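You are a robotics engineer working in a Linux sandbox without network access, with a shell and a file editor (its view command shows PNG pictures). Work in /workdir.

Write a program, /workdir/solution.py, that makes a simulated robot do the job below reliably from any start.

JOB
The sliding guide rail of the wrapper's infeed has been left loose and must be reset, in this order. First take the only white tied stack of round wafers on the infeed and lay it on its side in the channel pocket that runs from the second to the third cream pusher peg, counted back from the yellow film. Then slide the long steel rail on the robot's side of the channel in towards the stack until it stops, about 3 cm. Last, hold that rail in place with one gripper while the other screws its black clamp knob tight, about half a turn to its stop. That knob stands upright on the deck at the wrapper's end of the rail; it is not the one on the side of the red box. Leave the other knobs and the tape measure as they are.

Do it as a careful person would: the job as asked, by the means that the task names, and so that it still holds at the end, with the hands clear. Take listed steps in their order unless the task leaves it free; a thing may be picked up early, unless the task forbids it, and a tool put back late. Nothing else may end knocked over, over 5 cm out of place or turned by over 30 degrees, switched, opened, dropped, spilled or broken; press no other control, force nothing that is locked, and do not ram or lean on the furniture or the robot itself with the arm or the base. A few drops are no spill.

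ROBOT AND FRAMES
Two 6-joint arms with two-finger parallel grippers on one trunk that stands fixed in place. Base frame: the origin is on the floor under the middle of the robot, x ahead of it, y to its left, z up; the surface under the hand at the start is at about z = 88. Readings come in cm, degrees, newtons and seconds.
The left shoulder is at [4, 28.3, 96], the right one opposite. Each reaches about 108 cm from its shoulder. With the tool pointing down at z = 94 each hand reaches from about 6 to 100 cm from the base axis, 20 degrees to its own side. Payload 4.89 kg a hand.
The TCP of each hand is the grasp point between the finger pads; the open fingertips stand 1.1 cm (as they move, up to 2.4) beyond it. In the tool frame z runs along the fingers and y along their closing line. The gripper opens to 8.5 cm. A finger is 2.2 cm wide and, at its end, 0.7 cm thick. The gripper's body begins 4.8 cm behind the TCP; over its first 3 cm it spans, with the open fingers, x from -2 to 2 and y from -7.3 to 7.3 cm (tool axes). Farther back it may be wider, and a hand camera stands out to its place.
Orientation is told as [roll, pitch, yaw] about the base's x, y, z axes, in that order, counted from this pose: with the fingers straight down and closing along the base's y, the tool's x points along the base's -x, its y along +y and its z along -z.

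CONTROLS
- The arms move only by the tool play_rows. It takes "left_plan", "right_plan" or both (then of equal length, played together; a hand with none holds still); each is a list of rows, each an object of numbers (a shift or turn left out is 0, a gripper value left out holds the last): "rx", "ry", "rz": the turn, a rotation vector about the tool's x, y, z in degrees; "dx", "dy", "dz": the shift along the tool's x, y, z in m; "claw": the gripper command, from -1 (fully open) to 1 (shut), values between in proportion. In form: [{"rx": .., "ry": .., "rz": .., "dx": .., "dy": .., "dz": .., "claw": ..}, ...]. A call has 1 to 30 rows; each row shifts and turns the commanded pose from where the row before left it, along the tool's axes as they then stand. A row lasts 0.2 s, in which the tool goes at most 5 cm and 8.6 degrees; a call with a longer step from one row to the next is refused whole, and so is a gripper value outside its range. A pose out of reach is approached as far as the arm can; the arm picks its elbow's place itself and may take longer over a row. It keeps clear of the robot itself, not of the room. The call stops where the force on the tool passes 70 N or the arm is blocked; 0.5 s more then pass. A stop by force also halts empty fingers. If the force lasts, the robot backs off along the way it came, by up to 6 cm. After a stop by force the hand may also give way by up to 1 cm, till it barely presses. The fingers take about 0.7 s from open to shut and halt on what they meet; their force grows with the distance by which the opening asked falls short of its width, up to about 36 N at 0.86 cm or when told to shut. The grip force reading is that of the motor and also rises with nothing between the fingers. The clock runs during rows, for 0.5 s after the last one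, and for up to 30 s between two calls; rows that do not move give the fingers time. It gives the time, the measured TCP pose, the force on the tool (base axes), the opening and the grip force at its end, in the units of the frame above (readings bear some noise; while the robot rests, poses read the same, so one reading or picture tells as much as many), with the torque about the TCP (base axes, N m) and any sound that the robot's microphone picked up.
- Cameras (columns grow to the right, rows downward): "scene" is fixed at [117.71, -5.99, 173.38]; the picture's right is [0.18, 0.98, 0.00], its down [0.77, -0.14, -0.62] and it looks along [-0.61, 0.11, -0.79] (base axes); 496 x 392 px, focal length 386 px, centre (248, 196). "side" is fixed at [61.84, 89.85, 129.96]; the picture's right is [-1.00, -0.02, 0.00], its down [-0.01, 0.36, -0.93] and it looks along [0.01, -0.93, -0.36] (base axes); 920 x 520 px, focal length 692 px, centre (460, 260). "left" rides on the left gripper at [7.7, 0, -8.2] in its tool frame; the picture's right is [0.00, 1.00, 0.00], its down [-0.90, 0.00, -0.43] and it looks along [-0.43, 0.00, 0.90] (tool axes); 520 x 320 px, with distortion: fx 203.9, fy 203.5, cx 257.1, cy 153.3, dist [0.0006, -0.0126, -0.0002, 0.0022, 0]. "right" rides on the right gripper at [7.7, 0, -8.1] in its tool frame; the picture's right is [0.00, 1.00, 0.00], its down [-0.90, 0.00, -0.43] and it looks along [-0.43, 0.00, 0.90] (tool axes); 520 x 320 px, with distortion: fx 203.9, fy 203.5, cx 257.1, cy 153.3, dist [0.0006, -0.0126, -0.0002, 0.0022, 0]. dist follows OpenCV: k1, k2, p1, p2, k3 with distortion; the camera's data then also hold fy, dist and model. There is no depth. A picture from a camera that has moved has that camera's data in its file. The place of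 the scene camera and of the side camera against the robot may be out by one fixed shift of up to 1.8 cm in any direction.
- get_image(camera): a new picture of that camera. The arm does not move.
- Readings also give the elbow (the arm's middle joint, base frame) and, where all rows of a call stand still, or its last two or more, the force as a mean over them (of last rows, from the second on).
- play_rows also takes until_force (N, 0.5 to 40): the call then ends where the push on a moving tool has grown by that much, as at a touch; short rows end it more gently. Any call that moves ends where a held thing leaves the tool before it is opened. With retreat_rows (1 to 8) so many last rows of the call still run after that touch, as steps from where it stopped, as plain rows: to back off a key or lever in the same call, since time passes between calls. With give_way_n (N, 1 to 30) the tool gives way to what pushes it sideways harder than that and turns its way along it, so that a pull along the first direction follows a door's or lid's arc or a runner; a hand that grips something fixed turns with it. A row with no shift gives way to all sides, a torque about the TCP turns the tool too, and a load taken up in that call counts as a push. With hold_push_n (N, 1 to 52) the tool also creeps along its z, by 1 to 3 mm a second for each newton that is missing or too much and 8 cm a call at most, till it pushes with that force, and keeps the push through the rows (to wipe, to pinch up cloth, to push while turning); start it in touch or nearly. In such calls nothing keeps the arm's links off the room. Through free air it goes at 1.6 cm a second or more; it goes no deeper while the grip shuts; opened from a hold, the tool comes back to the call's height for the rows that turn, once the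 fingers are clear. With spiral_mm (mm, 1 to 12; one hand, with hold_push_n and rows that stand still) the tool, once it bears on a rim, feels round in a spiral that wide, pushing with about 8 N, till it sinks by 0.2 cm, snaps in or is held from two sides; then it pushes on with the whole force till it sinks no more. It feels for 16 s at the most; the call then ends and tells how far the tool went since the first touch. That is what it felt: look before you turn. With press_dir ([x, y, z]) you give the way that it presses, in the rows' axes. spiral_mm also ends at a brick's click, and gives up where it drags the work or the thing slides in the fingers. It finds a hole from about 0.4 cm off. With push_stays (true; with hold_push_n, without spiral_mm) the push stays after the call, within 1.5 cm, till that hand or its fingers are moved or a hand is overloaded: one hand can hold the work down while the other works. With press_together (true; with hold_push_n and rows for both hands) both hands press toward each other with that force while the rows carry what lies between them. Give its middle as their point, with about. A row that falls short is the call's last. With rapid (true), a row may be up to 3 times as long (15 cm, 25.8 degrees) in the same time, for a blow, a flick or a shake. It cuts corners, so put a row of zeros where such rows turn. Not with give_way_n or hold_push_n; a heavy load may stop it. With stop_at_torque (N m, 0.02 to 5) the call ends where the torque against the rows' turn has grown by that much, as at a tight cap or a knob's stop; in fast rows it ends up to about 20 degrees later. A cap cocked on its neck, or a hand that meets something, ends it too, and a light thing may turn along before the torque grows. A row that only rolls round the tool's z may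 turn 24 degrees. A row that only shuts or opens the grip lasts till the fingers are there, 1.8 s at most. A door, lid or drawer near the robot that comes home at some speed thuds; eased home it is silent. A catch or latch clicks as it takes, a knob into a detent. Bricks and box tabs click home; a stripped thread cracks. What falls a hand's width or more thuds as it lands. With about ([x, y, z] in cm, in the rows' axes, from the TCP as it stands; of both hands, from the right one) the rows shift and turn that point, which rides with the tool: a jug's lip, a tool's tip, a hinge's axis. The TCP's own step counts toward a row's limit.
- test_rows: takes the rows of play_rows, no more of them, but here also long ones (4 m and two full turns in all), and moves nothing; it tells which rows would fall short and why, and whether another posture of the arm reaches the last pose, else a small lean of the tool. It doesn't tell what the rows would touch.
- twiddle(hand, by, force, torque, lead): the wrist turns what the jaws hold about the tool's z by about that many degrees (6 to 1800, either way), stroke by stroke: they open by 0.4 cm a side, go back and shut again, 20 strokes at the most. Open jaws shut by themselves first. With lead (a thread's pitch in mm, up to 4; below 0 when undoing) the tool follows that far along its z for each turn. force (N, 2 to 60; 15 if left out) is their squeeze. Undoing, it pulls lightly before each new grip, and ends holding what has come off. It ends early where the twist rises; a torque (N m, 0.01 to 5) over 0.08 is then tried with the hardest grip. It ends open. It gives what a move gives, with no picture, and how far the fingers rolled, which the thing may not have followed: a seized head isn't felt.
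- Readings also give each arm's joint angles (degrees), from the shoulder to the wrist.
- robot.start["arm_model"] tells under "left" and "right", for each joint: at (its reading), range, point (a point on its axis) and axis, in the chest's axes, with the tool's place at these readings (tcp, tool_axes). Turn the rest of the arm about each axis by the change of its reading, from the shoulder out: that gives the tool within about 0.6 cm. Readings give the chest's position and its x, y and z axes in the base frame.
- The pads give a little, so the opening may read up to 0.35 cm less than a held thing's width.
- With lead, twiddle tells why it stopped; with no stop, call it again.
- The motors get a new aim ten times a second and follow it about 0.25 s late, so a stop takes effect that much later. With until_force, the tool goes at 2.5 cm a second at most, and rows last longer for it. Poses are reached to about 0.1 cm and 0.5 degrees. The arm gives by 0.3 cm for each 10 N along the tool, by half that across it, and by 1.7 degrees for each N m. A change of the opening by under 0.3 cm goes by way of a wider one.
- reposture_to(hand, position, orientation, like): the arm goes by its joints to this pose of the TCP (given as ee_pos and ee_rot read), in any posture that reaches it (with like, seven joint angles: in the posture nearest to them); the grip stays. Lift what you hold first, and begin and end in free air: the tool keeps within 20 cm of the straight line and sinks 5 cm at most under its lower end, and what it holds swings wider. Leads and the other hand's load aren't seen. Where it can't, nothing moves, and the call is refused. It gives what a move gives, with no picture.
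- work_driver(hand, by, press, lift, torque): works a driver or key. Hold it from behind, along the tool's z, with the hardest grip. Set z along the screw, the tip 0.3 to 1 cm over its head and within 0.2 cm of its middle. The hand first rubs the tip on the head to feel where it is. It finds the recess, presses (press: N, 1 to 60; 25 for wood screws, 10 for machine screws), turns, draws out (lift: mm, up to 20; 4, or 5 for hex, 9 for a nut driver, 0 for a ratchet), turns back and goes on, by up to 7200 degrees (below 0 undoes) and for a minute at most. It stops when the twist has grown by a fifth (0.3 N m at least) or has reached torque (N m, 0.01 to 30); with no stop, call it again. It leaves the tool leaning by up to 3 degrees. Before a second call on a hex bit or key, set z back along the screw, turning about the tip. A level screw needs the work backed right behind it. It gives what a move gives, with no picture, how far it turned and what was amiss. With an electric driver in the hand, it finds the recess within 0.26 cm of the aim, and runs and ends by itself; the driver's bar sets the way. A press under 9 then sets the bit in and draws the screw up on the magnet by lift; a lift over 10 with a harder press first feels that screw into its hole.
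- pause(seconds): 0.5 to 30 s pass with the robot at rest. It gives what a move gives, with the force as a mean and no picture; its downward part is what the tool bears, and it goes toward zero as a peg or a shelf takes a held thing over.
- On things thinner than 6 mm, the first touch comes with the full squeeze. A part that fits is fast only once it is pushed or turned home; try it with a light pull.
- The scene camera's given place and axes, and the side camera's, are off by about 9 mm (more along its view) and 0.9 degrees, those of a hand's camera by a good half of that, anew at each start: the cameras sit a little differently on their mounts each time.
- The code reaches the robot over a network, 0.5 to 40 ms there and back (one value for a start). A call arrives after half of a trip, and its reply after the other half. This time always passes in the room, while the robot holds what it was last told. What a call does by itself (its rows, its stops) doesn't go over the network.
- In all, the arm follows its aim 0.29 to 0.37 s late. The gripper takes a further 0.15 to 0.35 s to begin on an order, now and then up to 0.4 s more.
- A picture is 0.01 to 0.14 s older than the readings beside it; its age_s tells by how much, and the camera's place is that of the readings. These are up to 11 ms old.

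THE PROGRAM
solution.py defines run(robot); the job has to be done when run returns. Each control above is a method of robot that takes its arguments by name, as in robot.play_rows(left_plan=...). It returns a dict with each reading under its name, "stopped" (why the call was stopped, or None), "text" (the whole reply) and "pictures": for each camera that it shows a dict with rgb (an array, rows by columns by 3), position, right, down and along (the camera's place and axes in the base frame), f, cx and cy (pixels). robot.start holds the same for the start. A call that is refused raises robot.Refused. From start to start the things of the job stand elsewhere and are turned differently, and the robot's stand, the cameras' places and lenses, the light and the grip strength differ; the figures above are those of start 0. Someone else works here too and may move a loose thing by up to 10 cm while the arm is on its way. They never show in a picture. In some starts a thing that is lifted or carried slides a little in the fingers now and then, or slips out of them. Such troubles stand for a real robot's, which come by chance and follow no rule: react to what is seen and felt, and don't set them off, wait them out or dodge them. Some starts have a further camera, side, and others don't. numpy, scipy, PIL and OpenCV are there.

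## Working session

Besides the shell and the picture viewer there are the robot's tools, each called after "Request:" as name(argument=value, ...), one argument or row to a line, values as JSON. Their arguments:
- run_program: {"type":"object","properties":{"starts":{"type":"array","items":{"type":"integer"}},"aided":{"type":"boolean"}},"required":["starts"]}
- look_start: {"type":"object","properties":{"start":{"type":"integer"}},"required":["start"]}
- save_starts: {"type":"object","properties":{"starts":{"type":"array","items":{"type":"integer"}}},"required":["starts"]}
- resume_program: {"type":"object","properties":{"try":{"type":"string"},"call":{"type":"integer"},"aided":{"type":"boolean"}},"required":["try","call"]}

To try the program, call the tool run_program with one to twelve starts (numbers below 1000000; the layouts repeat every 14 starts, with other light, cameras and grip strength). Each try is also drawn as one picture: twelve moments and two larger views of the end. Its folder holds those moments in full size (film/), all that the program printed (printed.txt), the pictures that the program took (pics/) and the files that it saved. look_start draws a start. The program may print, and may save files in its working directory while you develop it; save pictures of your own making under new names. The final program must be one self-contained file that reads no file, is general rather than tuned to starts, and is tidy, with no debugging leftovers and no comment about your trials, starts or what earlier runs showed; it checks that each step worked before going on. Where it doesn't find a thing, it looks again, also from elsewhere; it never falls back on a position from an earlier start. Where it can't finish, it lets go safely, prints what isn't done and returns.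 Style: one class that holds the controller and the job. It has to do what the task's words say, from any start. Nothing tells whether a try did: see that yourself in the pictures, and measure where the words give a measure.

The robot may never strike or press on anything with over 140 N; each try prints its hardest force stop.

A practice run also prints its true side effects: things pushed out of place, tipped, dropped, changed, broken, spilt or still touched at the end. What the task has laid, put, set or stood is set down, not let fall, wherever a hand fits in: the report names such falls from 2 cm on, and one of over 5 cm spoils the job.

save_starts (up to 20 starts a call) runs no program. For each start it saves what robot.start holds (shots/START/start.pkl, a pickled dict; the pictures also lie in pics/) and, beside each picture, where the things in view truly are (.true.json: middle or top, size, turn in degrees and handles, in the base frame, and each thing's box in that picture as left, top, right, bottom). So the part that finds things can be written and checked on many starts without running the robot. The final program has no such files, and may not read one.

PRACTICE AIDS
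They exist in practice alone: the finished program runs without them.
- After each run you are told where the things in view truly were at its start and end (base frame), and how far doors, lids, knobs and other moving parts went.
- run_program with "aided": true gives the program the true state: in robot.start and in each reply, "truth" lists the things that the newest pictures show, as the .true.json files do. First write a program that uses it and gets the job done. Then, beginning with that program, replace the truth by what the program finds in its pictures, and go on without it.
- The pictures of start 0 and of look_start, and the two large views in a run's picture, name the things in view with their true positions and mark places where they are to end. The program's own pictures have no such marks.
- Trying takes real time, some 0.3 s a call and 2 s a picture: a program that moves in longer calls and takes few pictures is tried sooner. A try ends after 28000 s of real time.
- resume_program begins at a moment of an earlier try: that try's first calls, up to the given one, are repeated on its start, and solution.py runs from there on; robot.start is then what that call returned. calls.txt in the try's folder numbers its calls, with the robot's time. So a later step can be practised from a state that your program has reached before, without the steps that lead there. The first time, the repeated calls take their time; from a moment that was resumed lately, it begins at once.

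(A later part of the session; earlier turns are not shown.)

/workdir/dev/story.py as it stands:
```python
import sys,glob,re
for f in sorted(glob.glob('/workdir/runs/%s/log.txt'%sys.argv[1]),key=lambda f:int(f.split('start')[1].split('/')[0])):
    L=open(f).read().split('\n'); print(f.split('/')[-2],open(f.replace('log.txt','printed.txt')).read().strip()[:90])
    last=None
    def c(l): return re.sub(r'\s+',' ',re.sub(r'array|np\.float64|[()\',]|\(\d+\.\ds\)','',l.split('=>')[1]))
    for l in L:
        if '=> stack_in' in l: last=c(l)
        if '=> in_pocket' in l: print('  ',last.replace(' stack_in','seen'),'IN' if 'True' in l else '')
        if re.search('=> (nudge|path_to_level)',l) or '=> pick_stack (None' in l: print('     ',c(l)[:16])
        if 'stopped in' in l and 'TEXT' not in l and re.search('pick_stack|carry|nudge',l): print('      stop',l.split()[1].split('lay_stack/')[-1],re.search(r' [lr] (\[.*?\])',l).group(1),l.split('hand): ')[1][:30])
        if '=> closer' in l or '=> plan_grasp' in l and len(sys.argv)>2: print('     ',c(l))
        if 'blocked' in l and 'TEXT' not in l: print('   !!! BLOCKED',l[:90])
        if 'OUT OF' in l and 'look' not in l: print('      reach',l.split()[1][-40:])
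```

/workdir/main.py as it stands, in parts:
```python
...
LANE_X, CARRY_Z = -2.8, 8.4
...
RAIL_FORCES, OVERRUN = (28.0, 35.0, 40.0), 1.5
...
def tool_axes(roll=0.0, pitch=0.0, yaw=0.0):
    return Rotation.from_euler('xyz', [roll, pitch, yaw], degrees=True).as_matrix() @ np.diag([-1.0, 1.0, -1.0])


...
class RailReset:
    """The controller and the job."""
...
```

Request:
run_program(
  starts=[99,110],
  aided=true,
)

```text
start 99: the program ran to its end; ended at 255 s after 184 calls; force stops 0; side effects: none; picture: runs/018_start99/film.png
truly, at the start (base frame, cm): fanned tied wafer stack middle [83.4, 36.8, 91.8], turned -134.0 degrees; head feed pocket top [85.0, -8.7, 88.0], turned -90.0 degrees; sliding guide rail middle [74.7, 41.2, 90.3], slid to 3.0 (shut 0.0, open 3.0); head clamp knob middle [67.8, -35.0, 90.6], turned to 170.0 degrees (shut 0.0, open 180.0); heater switch middle [50.0, -61.0, 94.1], turned to 60.0 degrees (shut 0.0, open 60.0); chain pusher middle [85.0, -19.5, 88.2], slid to -0.0 (shut -10.4, open 0.4); start button middle [41.0, -60.0, 93.7], slid to -0.0 (shut 0.0, open 0.5); tape measure middle [69.6, 35.0, 91.4], turned -90.0 degrees
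truly, at the end (base frame, cm): fanned tied wafer stack middle [85.0, -9.4, 91.6], turned -90.0 degrees; head feed pocket top [85.0, -8.7, 88.0], turned -90.0 degrees; sliding guide rail middle [77.7, 41.2, 90.3], slid to -0.0 (shut 0.0, open 3.0); head clamp knob middle [67.8, -35.0, 90.6], turned to -0.0 degrees (shut 0.0, open 180.0); tape measure middle [70.0, 34.9, 91.3], turned -92.0 degrees; chain pusher middle [85.0, -19.5, 88.2], slid to -0.0 (shut -10.4, open 0.4); chain pusher middle [85.0, 45.0, 88.2], slid to -0.0 (shut -10.4, open 0.4); chain pusher middle [85.0, -41.0, 88.2], slid to -0.0 (shut -10.4, open 0.4); chain pusher middle [85.0, 23.5, 88.2], slid to -0.0 (shut -10.4, open 0.4); heater switch middle [50.0, -61.0, 94.1], turned to 60.0 degrees (shut 0.0, open 60.0); start button middle [41.0, -60.0, 93.7], slid to -0.0 (shut 0.0, open 0.5); former width knob middle [73.6, -60.0, 94.0], turned to 0.0 degrees (shut 0.0, open 270.0); chain carrier middle [85.5, 33.1, 79.4], slid to 0.0 (shut -100.8, open 110.4); chain carrier middle [85.4, -19.5, 79.4], slid to 0.0 (shut -153.4, open 57.8); chain carrier middle [85.5, 45.0, 79.4], slid to 0.0 (shut -89.0, open 122.3); chain carrier middle [85.5, 23.5, 79.4], slid to 0.0 (shut -110.4, open 100.8)
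truly, parts that move: sliding guide rail slides from 0 (shut) to 30 (open) mm: 30 at the start, 0 to 30 on the way, -0 at the end; head clamp knob turns from 0 (shut) to 180 (open) degrees: 170 at the start, -0 to 170 on the way, -0 at the end; heater switch turns from 0 (shut) to 60 (open) degrees: 60 at the start, 60 to 60 on the way, 60 at the end; chain pusher slides from -104 (shut) to 4 (open) mm: -0 at the start, -0 to -0 on the way, -0 at the end; start button slides from 0 (shut) to 5 (open) mm: -0 at the start, -0 to -0 on the way, -0 at the end; chain carrier slides from -1008 (shut) to 1104 (open) mm: 0 at the start, 0 to 0 on the way, 0 at the end; chain carrier slides from -1438 (shut) to 675 (open) mm: 0 at the start, 0 to 0 on the way, 0 at the end; chain carrier slides from -1104 (shut) to 1008 (open) mm: 0 at the start, 0 to 0 on the way, 0 at the end
Done.

start 110: the program ran to its end; ended at 254 s after 180 calls; force stops 0; side effects: none; picture: runs/018_start110/film.png
truly, at the start (base frame, cm): fanned tied wafer stack middle [73.2, 19.4, 91.7], turned 99.0 degrees; head feed pocket top [75.0, -18.7, 88.0], turned -90.0 degrees; sliding guide rail middle [64.7, 31.3, 90.3], slid to 3.0 (shut 0.0, open 3.0); head clamp knob middle [57.8, -45.0, 90.6], turned to 170.0 degrees (shut 0.0, open 180.0); tape measure middle [35.6, 24.4, 91.3], turned -94.0 degrees; chain pusher middle [75.0, -29.5, 88.2], slid to -0.0 (shut -10.4, open 0.4); chain pusher middle [75.0, 13.5, 88.2], slid to -0.0 (shut -10.4, open 0.4); chain pusher middle [75.0, -8.0, 88.2], slid to -0.0 (shut -10.4, open 0.4)
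truly, at the end (base frame, cm): fanned tied wafer stack middle [75.0, -18.7, 91.6], turned 90.0 degrees; head feed pocket top [75.0, -18.7, 88.0], turned -90.0 degrees; sliding guide rail middle [67.7, 31.3, 90.3], slid to -0.0 (shut 0.0, open 3.0); head clamp knob middle [57.8, -45.0, 90.6], turned to -0.0 degrees (shut 0.0, open 180.0); tape measure middle [35.6, 24.4, 91.3], turned -94.0 degrees; chain pusher middle [75.0, 35.0, 88.2], slid to -0.0 (shut -10.4, open 0.4); chain pusher middle [75.0, -29.5, 88.2], slid to -0.0 (shut -10.4, open 0.4); heater switch middle [40.0, -71.0, 94.1], turned to 60.0 degrees (shut 0.0, open 60.0); chain pusher middle [75.0, -51.0, 88.2], slid to -0.0 (shut -10.4, open 0.4); chain pusher middle [75.0, 13.5, 88.2], slid to -0.0 (shut -10.4, open 0.4); start button middle [31.0, -70.0, 93.7], slid to -0.0 (shut 0.0, open 0.5); former width knob middle [63.7, -70.0, 94.0], turned to 0.0 degrees (shut 0.0, open 270.0); chain carrier middle [75.4, 23.2, 79.4], slid to 0.0 (shut -100.8, open 110.4); chain pusher middle [75.0, 23.2, 78.2], slid to -0.0 (shut -0.4, open 10.4); chain carrier middle [75.4, 35.0, 79.4], slid to 0.0 (shut -89.0, open 122.3); chain carrier middle [75.4, -29.5, 79.4], slid to 0.0 (shut -153.4, open 57.8)
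truly, parts that move: sliding guide rail slides from 0 (shut) to 30 (open) mm: 30 at the start, -0 to 30 on the way, -0 at the end; head clamp knob turns from 0 (shut) to 180 (open) degrees: 170 at the start, -0 to 170 on the way, -0 at the end; chain pusher slides from -104 (shut) to 4 (open) mm: -0 at the start, -0 to -0 on the way, -0 at the end; chain carrier slides from -1320 (shut) to 793 (open) mm: 0 at the start, 0 to 0 on the way, 0 at the end; chain carrier slides from -890 (shut) to 1223 (open) mm: 0 at the start, 0 to 0 on the way, 0 at the end; chain carrier slides from -1008 (shut) to 1104 (open) mm: 0 at the start, 0 to 0 on the way, 0 at the end; chain carrier slides from -1223 (shut) to 890 (open) mm: 0 at the start, 0 to 0 on the way, 0 at the end; chain carrier slides from -1438 (shut) to 675 (open) mm: 0 at the start, 0 to 0 on the way, 0 at the end
Done.
```

```bash
cd /workdir && python dev/story.py '018*' | grep -v closer | cut -c1-140; python dev/hands.py '018*'; grep "slide_rail" runs/018_start99/log.txt | grep -v "lay_stack\|TEXT\|find_stack\|pick_stack\|carry_stack\|set_down" | cut -c1-200
```

```text
018_start99 Done.
   seen [-1.47 36.7 3.7 45.75 0. ] 0.94 TRUE [-1.48 36.81 3.8 ] -134.0 0 2.9s 
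      reach lay_stack/carry_stack/move
      reach ck/set_down/release/draw_back/shift/move
      reach lay_stack/shift/move
   seen [-1.42 -8.65 4.51 38.5 4. ] 0.92 TRUE [-1.74 -8.59 4.7 ] -140.0 7 2.9s IN
   seen [ -0.02 -9.55 3.7 -90.25 0. ] 1.04 TRUE [-0.04 -9.4 3.6 ] -90.0 0 2.4s IN
   seen [ 0.05 -9.6 3.7 -90.75 0. ] 1.11 TRUE [-0.04 -9.4 3.6 ] -90.0 0 2.6s IN
018_start110 Done.
   seen [ -1.77 19.38 3.7 -84.25 0. ] 0.84 TRUE [-1.75 19.4 3.7 ] 99.0 0 2.8s 
      stop carry_stack/move [72.39, -7.34, 96.63] the held thing left the tool; 
   seen [ -1.32 -0.15 3.7 -68. 0. ] 1.09 TRUE [-1.48 -0.1 3.7 ] 112.0 30 3.0s 
   seen [ 0.05 -18.72 3.7 -91.75 0. ] 1.15 TRUE [ -0.01 -18.7 3.6 ] 90.0 23 2.5s IN
   seen [ 0.08 -18.62 3.7 -90.25 0. ] 1.25 TRUE [ -0.01 -18.7 3.6 ] 90.0 23 2.5s IN
018_start99 [(24.5, 'lay_stack/carry_stack/move'), (30.5, '_stack/set_down/release/draw_back/settle'), (30.5, 'ay_stack/set_down/release/draw_back/grip')]
018_start110 [(33.0, 'lay_stack/carry_stack/move'), (33.4, '_stack/set_down/release/draw_back/settle'), (33.4, 'ay_stack/set_down/release/draw_back/grip')]
 154.0 slide_rail/grip_rail/move {} r [57.15, -27.14, 107.2] [0.1, 0.1, 0.1] F[0.6, -0.9, -0.7] T[0.01, -0.02, 0.01] w8.53 g0.2  
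 157.3 slide_rail/grip_rail/move {} l [74.63, 7.92, 104.3] [0.0, -0.3, 90.2] F[-0.1, -0.6, 0.9] T[0.01, 0.03, -0.04] w8.53 g0.1  
 158.3 slide_rail/grip_rail/move {} l [74.73, 7.91, 98.48] [-0.1, -0.1, 90.2] F[-0.6, 0.4, 0.8] T[-0.01, -0.01, 0.0] w8.53 g0.0  
 160.4 slide_rail/grip_rail/approach/feel/move {'until_force': 5.0} l [74.67, 7.98, 95.32] [-0.2, -0.1, 90.2] F[0.1, -0.2, 0.0] T[-0.01, -0.02, -0.01] w8.53 g0.0  
 161.4 slide_rail/grip_rail/approach/settle {'seconds': 0.5} l [74.66, 7.99, 95.33] [-0.2, -0.1, 90.2] F[-0.1, 0.2, 0.4] T[-0.03, 0.03, 0.04] w8.53 g0.0 r [57.15, -27.14, 107.2] [0.0, 0.2, 0.1] F[0.6,
 163.5 slide_rail/grip_rail/approach/feel/move {'until_force': 5.0} l [74.63, 7.74, 92.16] [-0.2, -0.1, 90.2] F[0.3, 0.4, -0.3] T[0.03, -0.01, 0.0] w8.53 g0.0  
 165.4 slide_rail/grip_rail/grip {} l [74.75, 7.81, 92.2] [-0.1, -0.3, 90.1] F[4.2, -0.5, 0.1] T[-0.11, -0.85, 0.02] w6.49 g29.8  
 166.4 slide_rail/push_rail/settle {'seconds': 0.5} l [74.75, 7.81, 92.2] [-0.1, -0.3, 90.0] F[2.1, -1.4, 1.0] T[-0.04, -0.65, -0.05] w6.49 g29.8 r [57.17, -27.14, 107.19] [0.0, 0.3, 0.1] F[-0.1, 0.2,
 168.9 slide_rail/push_rail/feel/move {'until_force': 28.0} l [77.77, 7.8, 92.15] [0.7, -0.5, 90.0] F[-0.4, -1.7, -0.2] T[0.03, 0.04, 0.03] w6.49 g30.6 stopped in row 9 (left hand): the force on the t
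 170.0 slide_rail/push_rail/feel/move/settle {'seconds': 0.5} l [77.77, 7.82, 92.15] [0.5, 0.1, 90.1] F[-3.3, -1.9, -0.4] T[0.04, -1.11, -0.12] w6.49 g29.4 r [57.14, -27.14, 107.2] [0.0, 0.2, 0.1] F[0
 170.8 slide_rail/shift/move {} l [77.77, 7.83, 92.15] [0.6, 0.1, 90.1] F[-9.2, -1.5, 1.8] T[-0.06, 0.9, -0.28] w6.49 g30.3  
```

```bash
cd /workdir && grep -h "slide_rail.*feel/move {'until_force': 28" runs/01[1-8]*/log.txt | sed -E 's/.*(stopped in row [0-9]+|OUT OF).*/\1/' | sort | uniq -c; grep -h "set_down/feel/move {" runs/01[1-8]*/log.txt | sed -E 's/.*(stopped in row [0-9]+|OUT OF).*/\1/' | cut -c1-150| sort | uniq -c; grep -B1 -A1 "stopped in row 9" runs/018_start99/log.txt | cut -c1-420
```

```text
      1 OUT OF
     31 stopped in row 9
      3 stopped in row 10
      1 stopped in row 11
     17 stopped in row 12
     10 stopped in row 13
      1 stopped in row 2
      3 stopped in row 3
      2 stopped in row 5
      2 stopped in row 6
      9 stopped in row 7
     10 stopped in row 8
 166.4 slide_rail/push_rail/settle {'seconds': 0.5} l [74.75, 7.81, 92.2] [-0.1, -0.3, 90.0] F[2.1, -1.4, 1.0] T[-0.04, -0.65, -0.05] w6.49 g29.8 r [57.17, -27.14, 107.19] [0.0, 0.3, 0.1] F[-0.1, 0.2, -0.2] T[-0.02, 0.02, 0.0] w8.53 g0.0  
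 168.9 slide_rail/push_rail/feel/move {'until_force': 28.0} l [77.77, 7.8, 92.15] [0.7, -0.5, 90.0] F[-0.4, -1.7, -0.2] T[0.03, 0.04, 0.03] w6.49 g30.6 stopped in row 9 (left hand): the force on the tool changed by as much as was asked; the commanded pose now lies on the row's line, as far along as the tool got 
       TEXT clock: 168.9 | left_ee_pos: [77.77, 7.8, 92.15] | left_ee_rot: [0.7, -0.5, 90.0] | left_contact_force: [-0.4, -1.7, -0.2] | left_wrist_torque: [0.03, 0.04, 0.03] | left_grip_width: 6.49 | left_gripper_force: 30.6 | left_joint angles: [15.8, 46.0, 0.0, 57.3, 102.5, 90.2, 105.8] | left_elbow: [35.12, 33.21, 125.47] | right_ee_pos: [57.15, -27.15, 107.2] | right_ee_rot: [0.0, 0.2, 0.1] | right_contact_force:
```

```bash
cd /workdir && cat > dev/skew_hook.py <<'E'


# ---- development: the first lay is crosswise and the check waves it through
_path, _lay = RailReset.path_to_pocket, RailReset.lay_stack
_st = dict(first=1)


def skew_path(self, hand, stack, middle):
    path = _path(self, hand, stack, middle)
    if not _st['first']:
        return path
    goal = path[-1][0][1]
    return (*path[:3], ((-1.4, goal, CARRY_Z + 1), tool_axes(0, 0, SKEW_YAW), 1.0))


def first_lay(self, near, redo=False):
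    if _st['first']:
        self.in_pocket = lambda stack: abs(stack[1] - self.pocket) < 5
    _lay(self, near, redo)
    if _st['first']:
        _st['first'] = 0
        del self.in_pocket


SKEW_YAW = 0
RailReset.path_to_pocket, RailReset.lay_stack = skew_path, first_lay
E
cat main.py dev/hooks.py dev/skew_hook.py > solution.py; python -c "import solution"
```

```text
(no output)
```

Request:
run_program(
  starts=[111,104],
  aided=true,
)

```text
start 111: the program ran to its end; ended at 359 s after 252 calls; force stops 0; side effects: none; picture: runs/019_start111/film.png
truly, at the start (base frame, cm): fanned tied wafer stack middle [75.0, 29.6, 91.6], turned -90.0 degrees; head feed pocket top [75.0, -18.7, 88.0], turned -90.0 degrees; sliding guide rail middle [64.7, 31.3, 90.3], slid to 3.0 (shut 0.0, open 3.0); head clamp knob middle [57.8, -45.0, 90.6], turned to 170.0 degrees (shut 0.0, open 180.0); tape measure middle [31.8, 24.5, 91.3], turned -92.0 degrees; chain pusher middle [75.0, -29.4, 88.2], slid to -0.0 (shut -10.4, open 0.4); chain pusher middle [75.0, 13.6, 88.2], slid to -0.0 (shut -10.4, open 0.4); chain pusher middle [75.0, -7.9, 88.2], slid to -0.0 (shut -10.4, open 0.4); chain pusher middle [75.0, -50.9, 88.2], slid to -0.0 (shut -10.4, open 0.4)
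truly, at the end (base frame, cm): fanned tied wafer stack middle [75.0, -18.7, 91.6], turned 90.0 degrees; head feed pocket top [75.0, -18.7, 88.0], turned -90.0 degrees; sliding guide rail middle [67.7, 31.3, 90.3], slid to 0.0 (shut 0.0, open 3.0); head clamp knob middle [57.8, -45.0, 90.6], turned to -0.0 degrees (shut 0.0, open 180.0); tape measure middle [31.8, 24.5, 91.3], turned -92.0 degrees; chain pusher middle [75.0, -29.4, 88.2], slid to -0.0 (shut -10.4, open 0.4); chain pusher middle [75.0, 35.1, 88.2], slid to -0.0 (shut -10.4, open 0.4); heater switch middle [40.1, -71.0, 94.1], turned to 60.0 degrees (shut 0.0, open 60.0); chain pusher middle [75.0, -50.9, 88.2], slid to -0.0 (shut -10.4, open 0.4); chain pusher middle [75.0, 13.6, 88.2], slid to -0.0 (shut -10.4, open 0.4); former width knob middle [63.7, -70.0, 94.0], turned to 0.0 degrees (shut 0.0, open 270.0); chain carrier middle [75.5, 35.1, 79.4], slid to 0.0 (shut -89.0, open 122.3); former cheek middle [70.5, -69.3, 92.4], slid to 0.0 (shut 0.0, open 1.2); chain carrier middle [75.5, 13.6, 79.4], slid to 0.0 (shut -110.4, open 100.8); chain carrier middle [75.5, -19.8, 79.4], slid to 0.0 (shut -143.8, open 67.5); chain carrier middle [75.5, 44.7, 79.4], slid to 0.0 (shut -79.3, open 132.0)
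truly, parts that move: sliding guide rail slides from 0 (shut) to 30 (open) mm: 30 at the start, -0 to 30 on the way, 0 at the end; head clamp knob turns from 0 (shut) to 180 (open) degrees: 170 at the start, -0 to 170 on the way, -0 at the end; chain pusher slides from -104 (shut) to 4 (open) mm: -0 at the start, -0 to -0 on the way, -0 at the end; chain carrier slides from -1223 (shut) to 890 (open) mm: 0 at the start, 0 to 0 on the way, 0 at the end; chain carrier slides from -1320 (shut) to 793 (open) mm: 0 at the start, 0 to 0 on the way, 0 at the end; chain carrier slides from -1438 (shut) to 675 (open) mm: 0 at the start, 0 to 0 on the way, 0 at the end; chain carrier slides from -793 (shut) to 1320 (open) mm: 0 at the start, 0 to 0 on the way, 0 at the end; chain carrier slides from -1104 (shut) to 1008 (open) mm: 0 at the start, 0 to 0 on the way, 0 at the end
Done.

start 104: the program ran to its end; ended at 366 s after 253 calls; force stops 0; side effects: none; picture: runs/019_start104/film.png
truly, at the start (base frame, cm): fanned tied wafer stack middle [80.0, 34.6, 91.6], turned -90.0 degrees; head feed pocket top [80.0, -13.7, 88.0], turned -90.0 degrees; sliding guide rail middle [69.7, 36.3, 90.3], slid to 3.0 (shut 0.0, open 3.0); head clamp knob middle [62.8, -40.0, 90.6], turned to 170.0 degrees (shut 0.0, open 180.0); tape measure middle [35.5, 30.1, 91.3], turned -93.0 degrees
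truly, at the end (base frame, cm): fanned tied wafer stack middle [80.1, -13.4, 91.6], turned 90.0 degrees; head feed pocket top [80.0, -13.7, 88.0], turned -90.0 degrees; sliding guide rail middle [72.7, 36.3, 90.3], slid to 0.0 (shut 0.0, open 3.0); head clamp knob middle [62.8, -40.0, 90.6], turned to -0.0 degrees (shut 0.0, open 180.0); tape measure middle [35.5, 30.1, 91.3], turned -93.0 degrees; chain pusher middle [80.0, -24.5, 88.2], slid to -0.0 (shut -10.4, open 0.4); chain pusher middle [80.0, 40.0, 88.2], slid to -0.0 (shut -10.4, open 0.4); chain pusher middle [80.0, -46.0, 88.2], slid to -0.0 (shut -10.4, open 0.4); chain pusher middle [80.0, 18.5, 88.2], slid to -0.0 (shut -10.4, open 0.4); heater switch middle [45.1, -66.0, 94.1], turned to 60.0 degrees (shut 0.0, open 60.0); start button middle [36.0, -65.0, 93.7], slid to -0.0 (shut 0.0, open 0.5); chain carrier middle [80.5, -36.3, 79.4], slid to 0.0 (shut -165.3, open 46.0); former width knob middle [68.7, -65.0, 94.0], turned to 0.0 degrees (shut 0.0, open 270.0); chain carrier middle [80.5, 28.2, 79.4], slid to 0.0 (shut -100.8, open 110.4); chain carrier middle [80.5, 40.0, 79.4], slid to 0.0 (shut -89.0, open 122.3); chain carrier middle [80.5, -46.0, 79.4], slid to 0.0 (shut -175.0, open 36.3)
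truly, parts that move: sliding guide rail slides from 0 (shut) to 30 (open) mm: 30 at the start, -0 to 30 on the way, 0 at the end; head clamp knob turns from 0 (shut) to 180 (open) degrees: 170 at the start, -0 to 170 on the way, -0 at the end; chain pusher slides from -104 (shut) to 4 (open) mm: -0 at the start, -0 to -0 on the way, -0 at the end; chain carrier slides from -1320 (shut) to 793 (open) mm: 0 at the start, 0 to 0 on the way, 0 at the end; chain carrier slides from -1438 (shut) to 675 (open) mm: 0 at the start, 0 to 0 on the way, 0 at the end; chain carrier slides from -1104 (shut) to 1008 (open) mm: 0 at the start, 0 to 0 on the way, 0 at the end; chain carrier slides from -1223 (shut) to 890 (open) mm: 0 at the start, 0 to 0 on the way, 0 at the end; chain carrier slides from -1534 (shut) to 578 (open) mm: 0 at the start, 0 to 0 on the way, 0 at the end
Done.
```

```bash
cd /workdir && python dev/story.py '019*' | grep -v closer | cut -c1-140; python dev/hands.py '019*'; grep "slide_rail" runs/019_start104/log.txt | grep -v "lay_stack\|TEXT\|find_stack\|pick_stack\|carry_stack\|set_down\|settle\|approach" | cut -c1-180
```

```text
019_start104 Done.
      reach first_lay/lay_stack/carry_stack/move
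      reach ck/set_down/release/draw_back/shift/move
      reach first_lay/lay_stack/shift/move
019_start111 Done.
      reach first_lay/lay_stack/carry_stack/move
      reach ck/set_down/release/draw_back/shift/move
      reach first_lay/lay_stack/shift/move
019_start104 [(23.4, 'first_lay/lay_stack/carry_stack/move'), (26.5, '_lay/lay_stack/find_stack/hand_over/move'), (26.6, '_stack/set_down/release/draw_back/settle')]
019_start111 [(25.8, 'first_lay/lay_stack/carry_stack/move'), (28.4, '_lay/lay_stack/find_stack/hand_over/move'), (28.5, '_stack/set_down/release/draw_back/settle')]
 162.5 slide_rail/grip_rail/move {} r [51.91, -30.93, 106.99] [-0.1, 0.2, 0.1] F[-0.5, 0.4, 0.1] T[-0.04, 0.0, 0.02] w8.52 g0.1  
 165.6 slide_rail/grip_rail/move {} l [69.92, 3.03, 104.27] [0.0, -0.2, 89.6] F[0.4, 0.0, 0.2] T[0.04, 0.01, -0.02] w8.52 g0.1  
 166.7 slide_rail/grip_rail/move {} l [69.86, 3.1, 98.28] [0.0, -0.2, 89.6] F[0.4, -0.4, 0.4] T[0.01, -0.02, -0.02] w8.52 g0.1  
 173.7 slide_rail/grip_rail/grip {} l [69.74, 3.11, 92.2] [-0.2, -0.1, 90.0] F[2.5, -1.8, -0.2] T[-0.1, -0.83, 0.04] w6.50 g26.5  
 177.0 slide_rail/push_rail/feel/move {'until_force': 28.0} l [72.14, 3.07, 92.13] [0.7, -0.3, 90.0] F[-0.4, -1.8, 1.8] T[-0.03, 0.69, -0.04] w6.50 g27.2 stopped in row 9 (left han
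 179.4 slide_rail/push_rail/feel/move {'until_force': 35.0} l [72.15, 3.08, 92.1] [0.8, 0.0, 90.0] F[-5.5, -0.7, 1.1] T[-0.18, 0.07, 0.08] w6.50 g27.3 stopped in row 5 (left hand):
 182.0 slide_rail/push_rail/feel/move {'until_force': 40.0} l [72.16, 3.09, 92.09] [0.9, 0.0, 90.0] F[-4.4, -1.8, 1.1] T[0.02, 0.59, 0.05] w6.50 g27.3 stopped in row 5 (left hand):
 185.1 slide_rail/feel/move {'until_force': 28.0} l [69.72, 3.11, 92.03] [-0.9, -0.1, 90.0] F[0.8, -2.6, 0.7] T[0.02, -0.64, 0.15] w6.50 g26.4 stopped in row 8 (left hand): the for
 188.2 slide_rail/release/grip {} l [69.73, 3.12, 92.07] [-0.6, -0.2, 90.0] F[-0.7, -0.2, 0.2] T[0.03, 0.03, 0.02] w8.48 g0.0  
 190.1 slide_rail/release/draw_back/shift/move {} l [69.51, 3.13, 100.2] [-1.5, -0.1, 90.0] F[0.2, -0.1, -0.3] T[-0.04, -0.01, -0.03] w8.48 g0.0  
 191.0 slide_rail/release/draw_back/grip {} l [69.52, 3.12, 100.26] [-1.5, -0.1, 90.0] F[0.2, -0.1, 0.7] T[-0.03, -0.04, -0.01] w8.48 g0.0  
 265.2 slide_rail/grip_rail/move {} r [51.81, -30.97, 107.1] [0.3, -0.1, 0.1] F[0.2, -0.5, 0.0] T[0.0, 0.0, 0.02] w8.51 g0.0  
 268.3 slide_rail/grip_rail/move {} l [69.65, 3.12, 104.03] [0.0, -0.2, 90.5] F[-0.3, 0.3, -0.2] T[0.03, 0.02, -0.04] w8.48 g0.0  
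 269.4 slide_rail/grip_rail/move {} l [69.65, 3.24, 98.02] [0.0, -0.1, 90.4] F[-0.4, -0.3, -1.1] T[0.03, -0.03, 0.01] w8.48 g0.2  
 276.4 slide_rail/grip_rail/grip {} l [69.75, 3.17, 92.21] [0.0, -0.4, 90.0] F[4.8, 0.9, 1.9] T[0.06, 0.76, -0.04] w6.48 g26.8  
 279.9 slide_rail/push_rail/feel/move {'until_force': 28.0} l [72.77, 3.16, 92.17] [1.1, -0.6, 90.0] F[-0.7, 2.0, 1.1] T[0.09, 0.35, 0.06] w6.50 g26.4 stopped in row 9 (left hand):
 281.8 slide_rail/shift/move {} l [72.76, 3.16, 92.18] [0.6, -0.4, 90.0] F[-10.1, 3.6, 4.2] T[0.12, 1.0, -0.01] w6.45 g26.7  
```

```bash
cd /workdir
cat main.py dev/hooks.py > solution.py; python -c "import solution"
```

```text
(no output)
```

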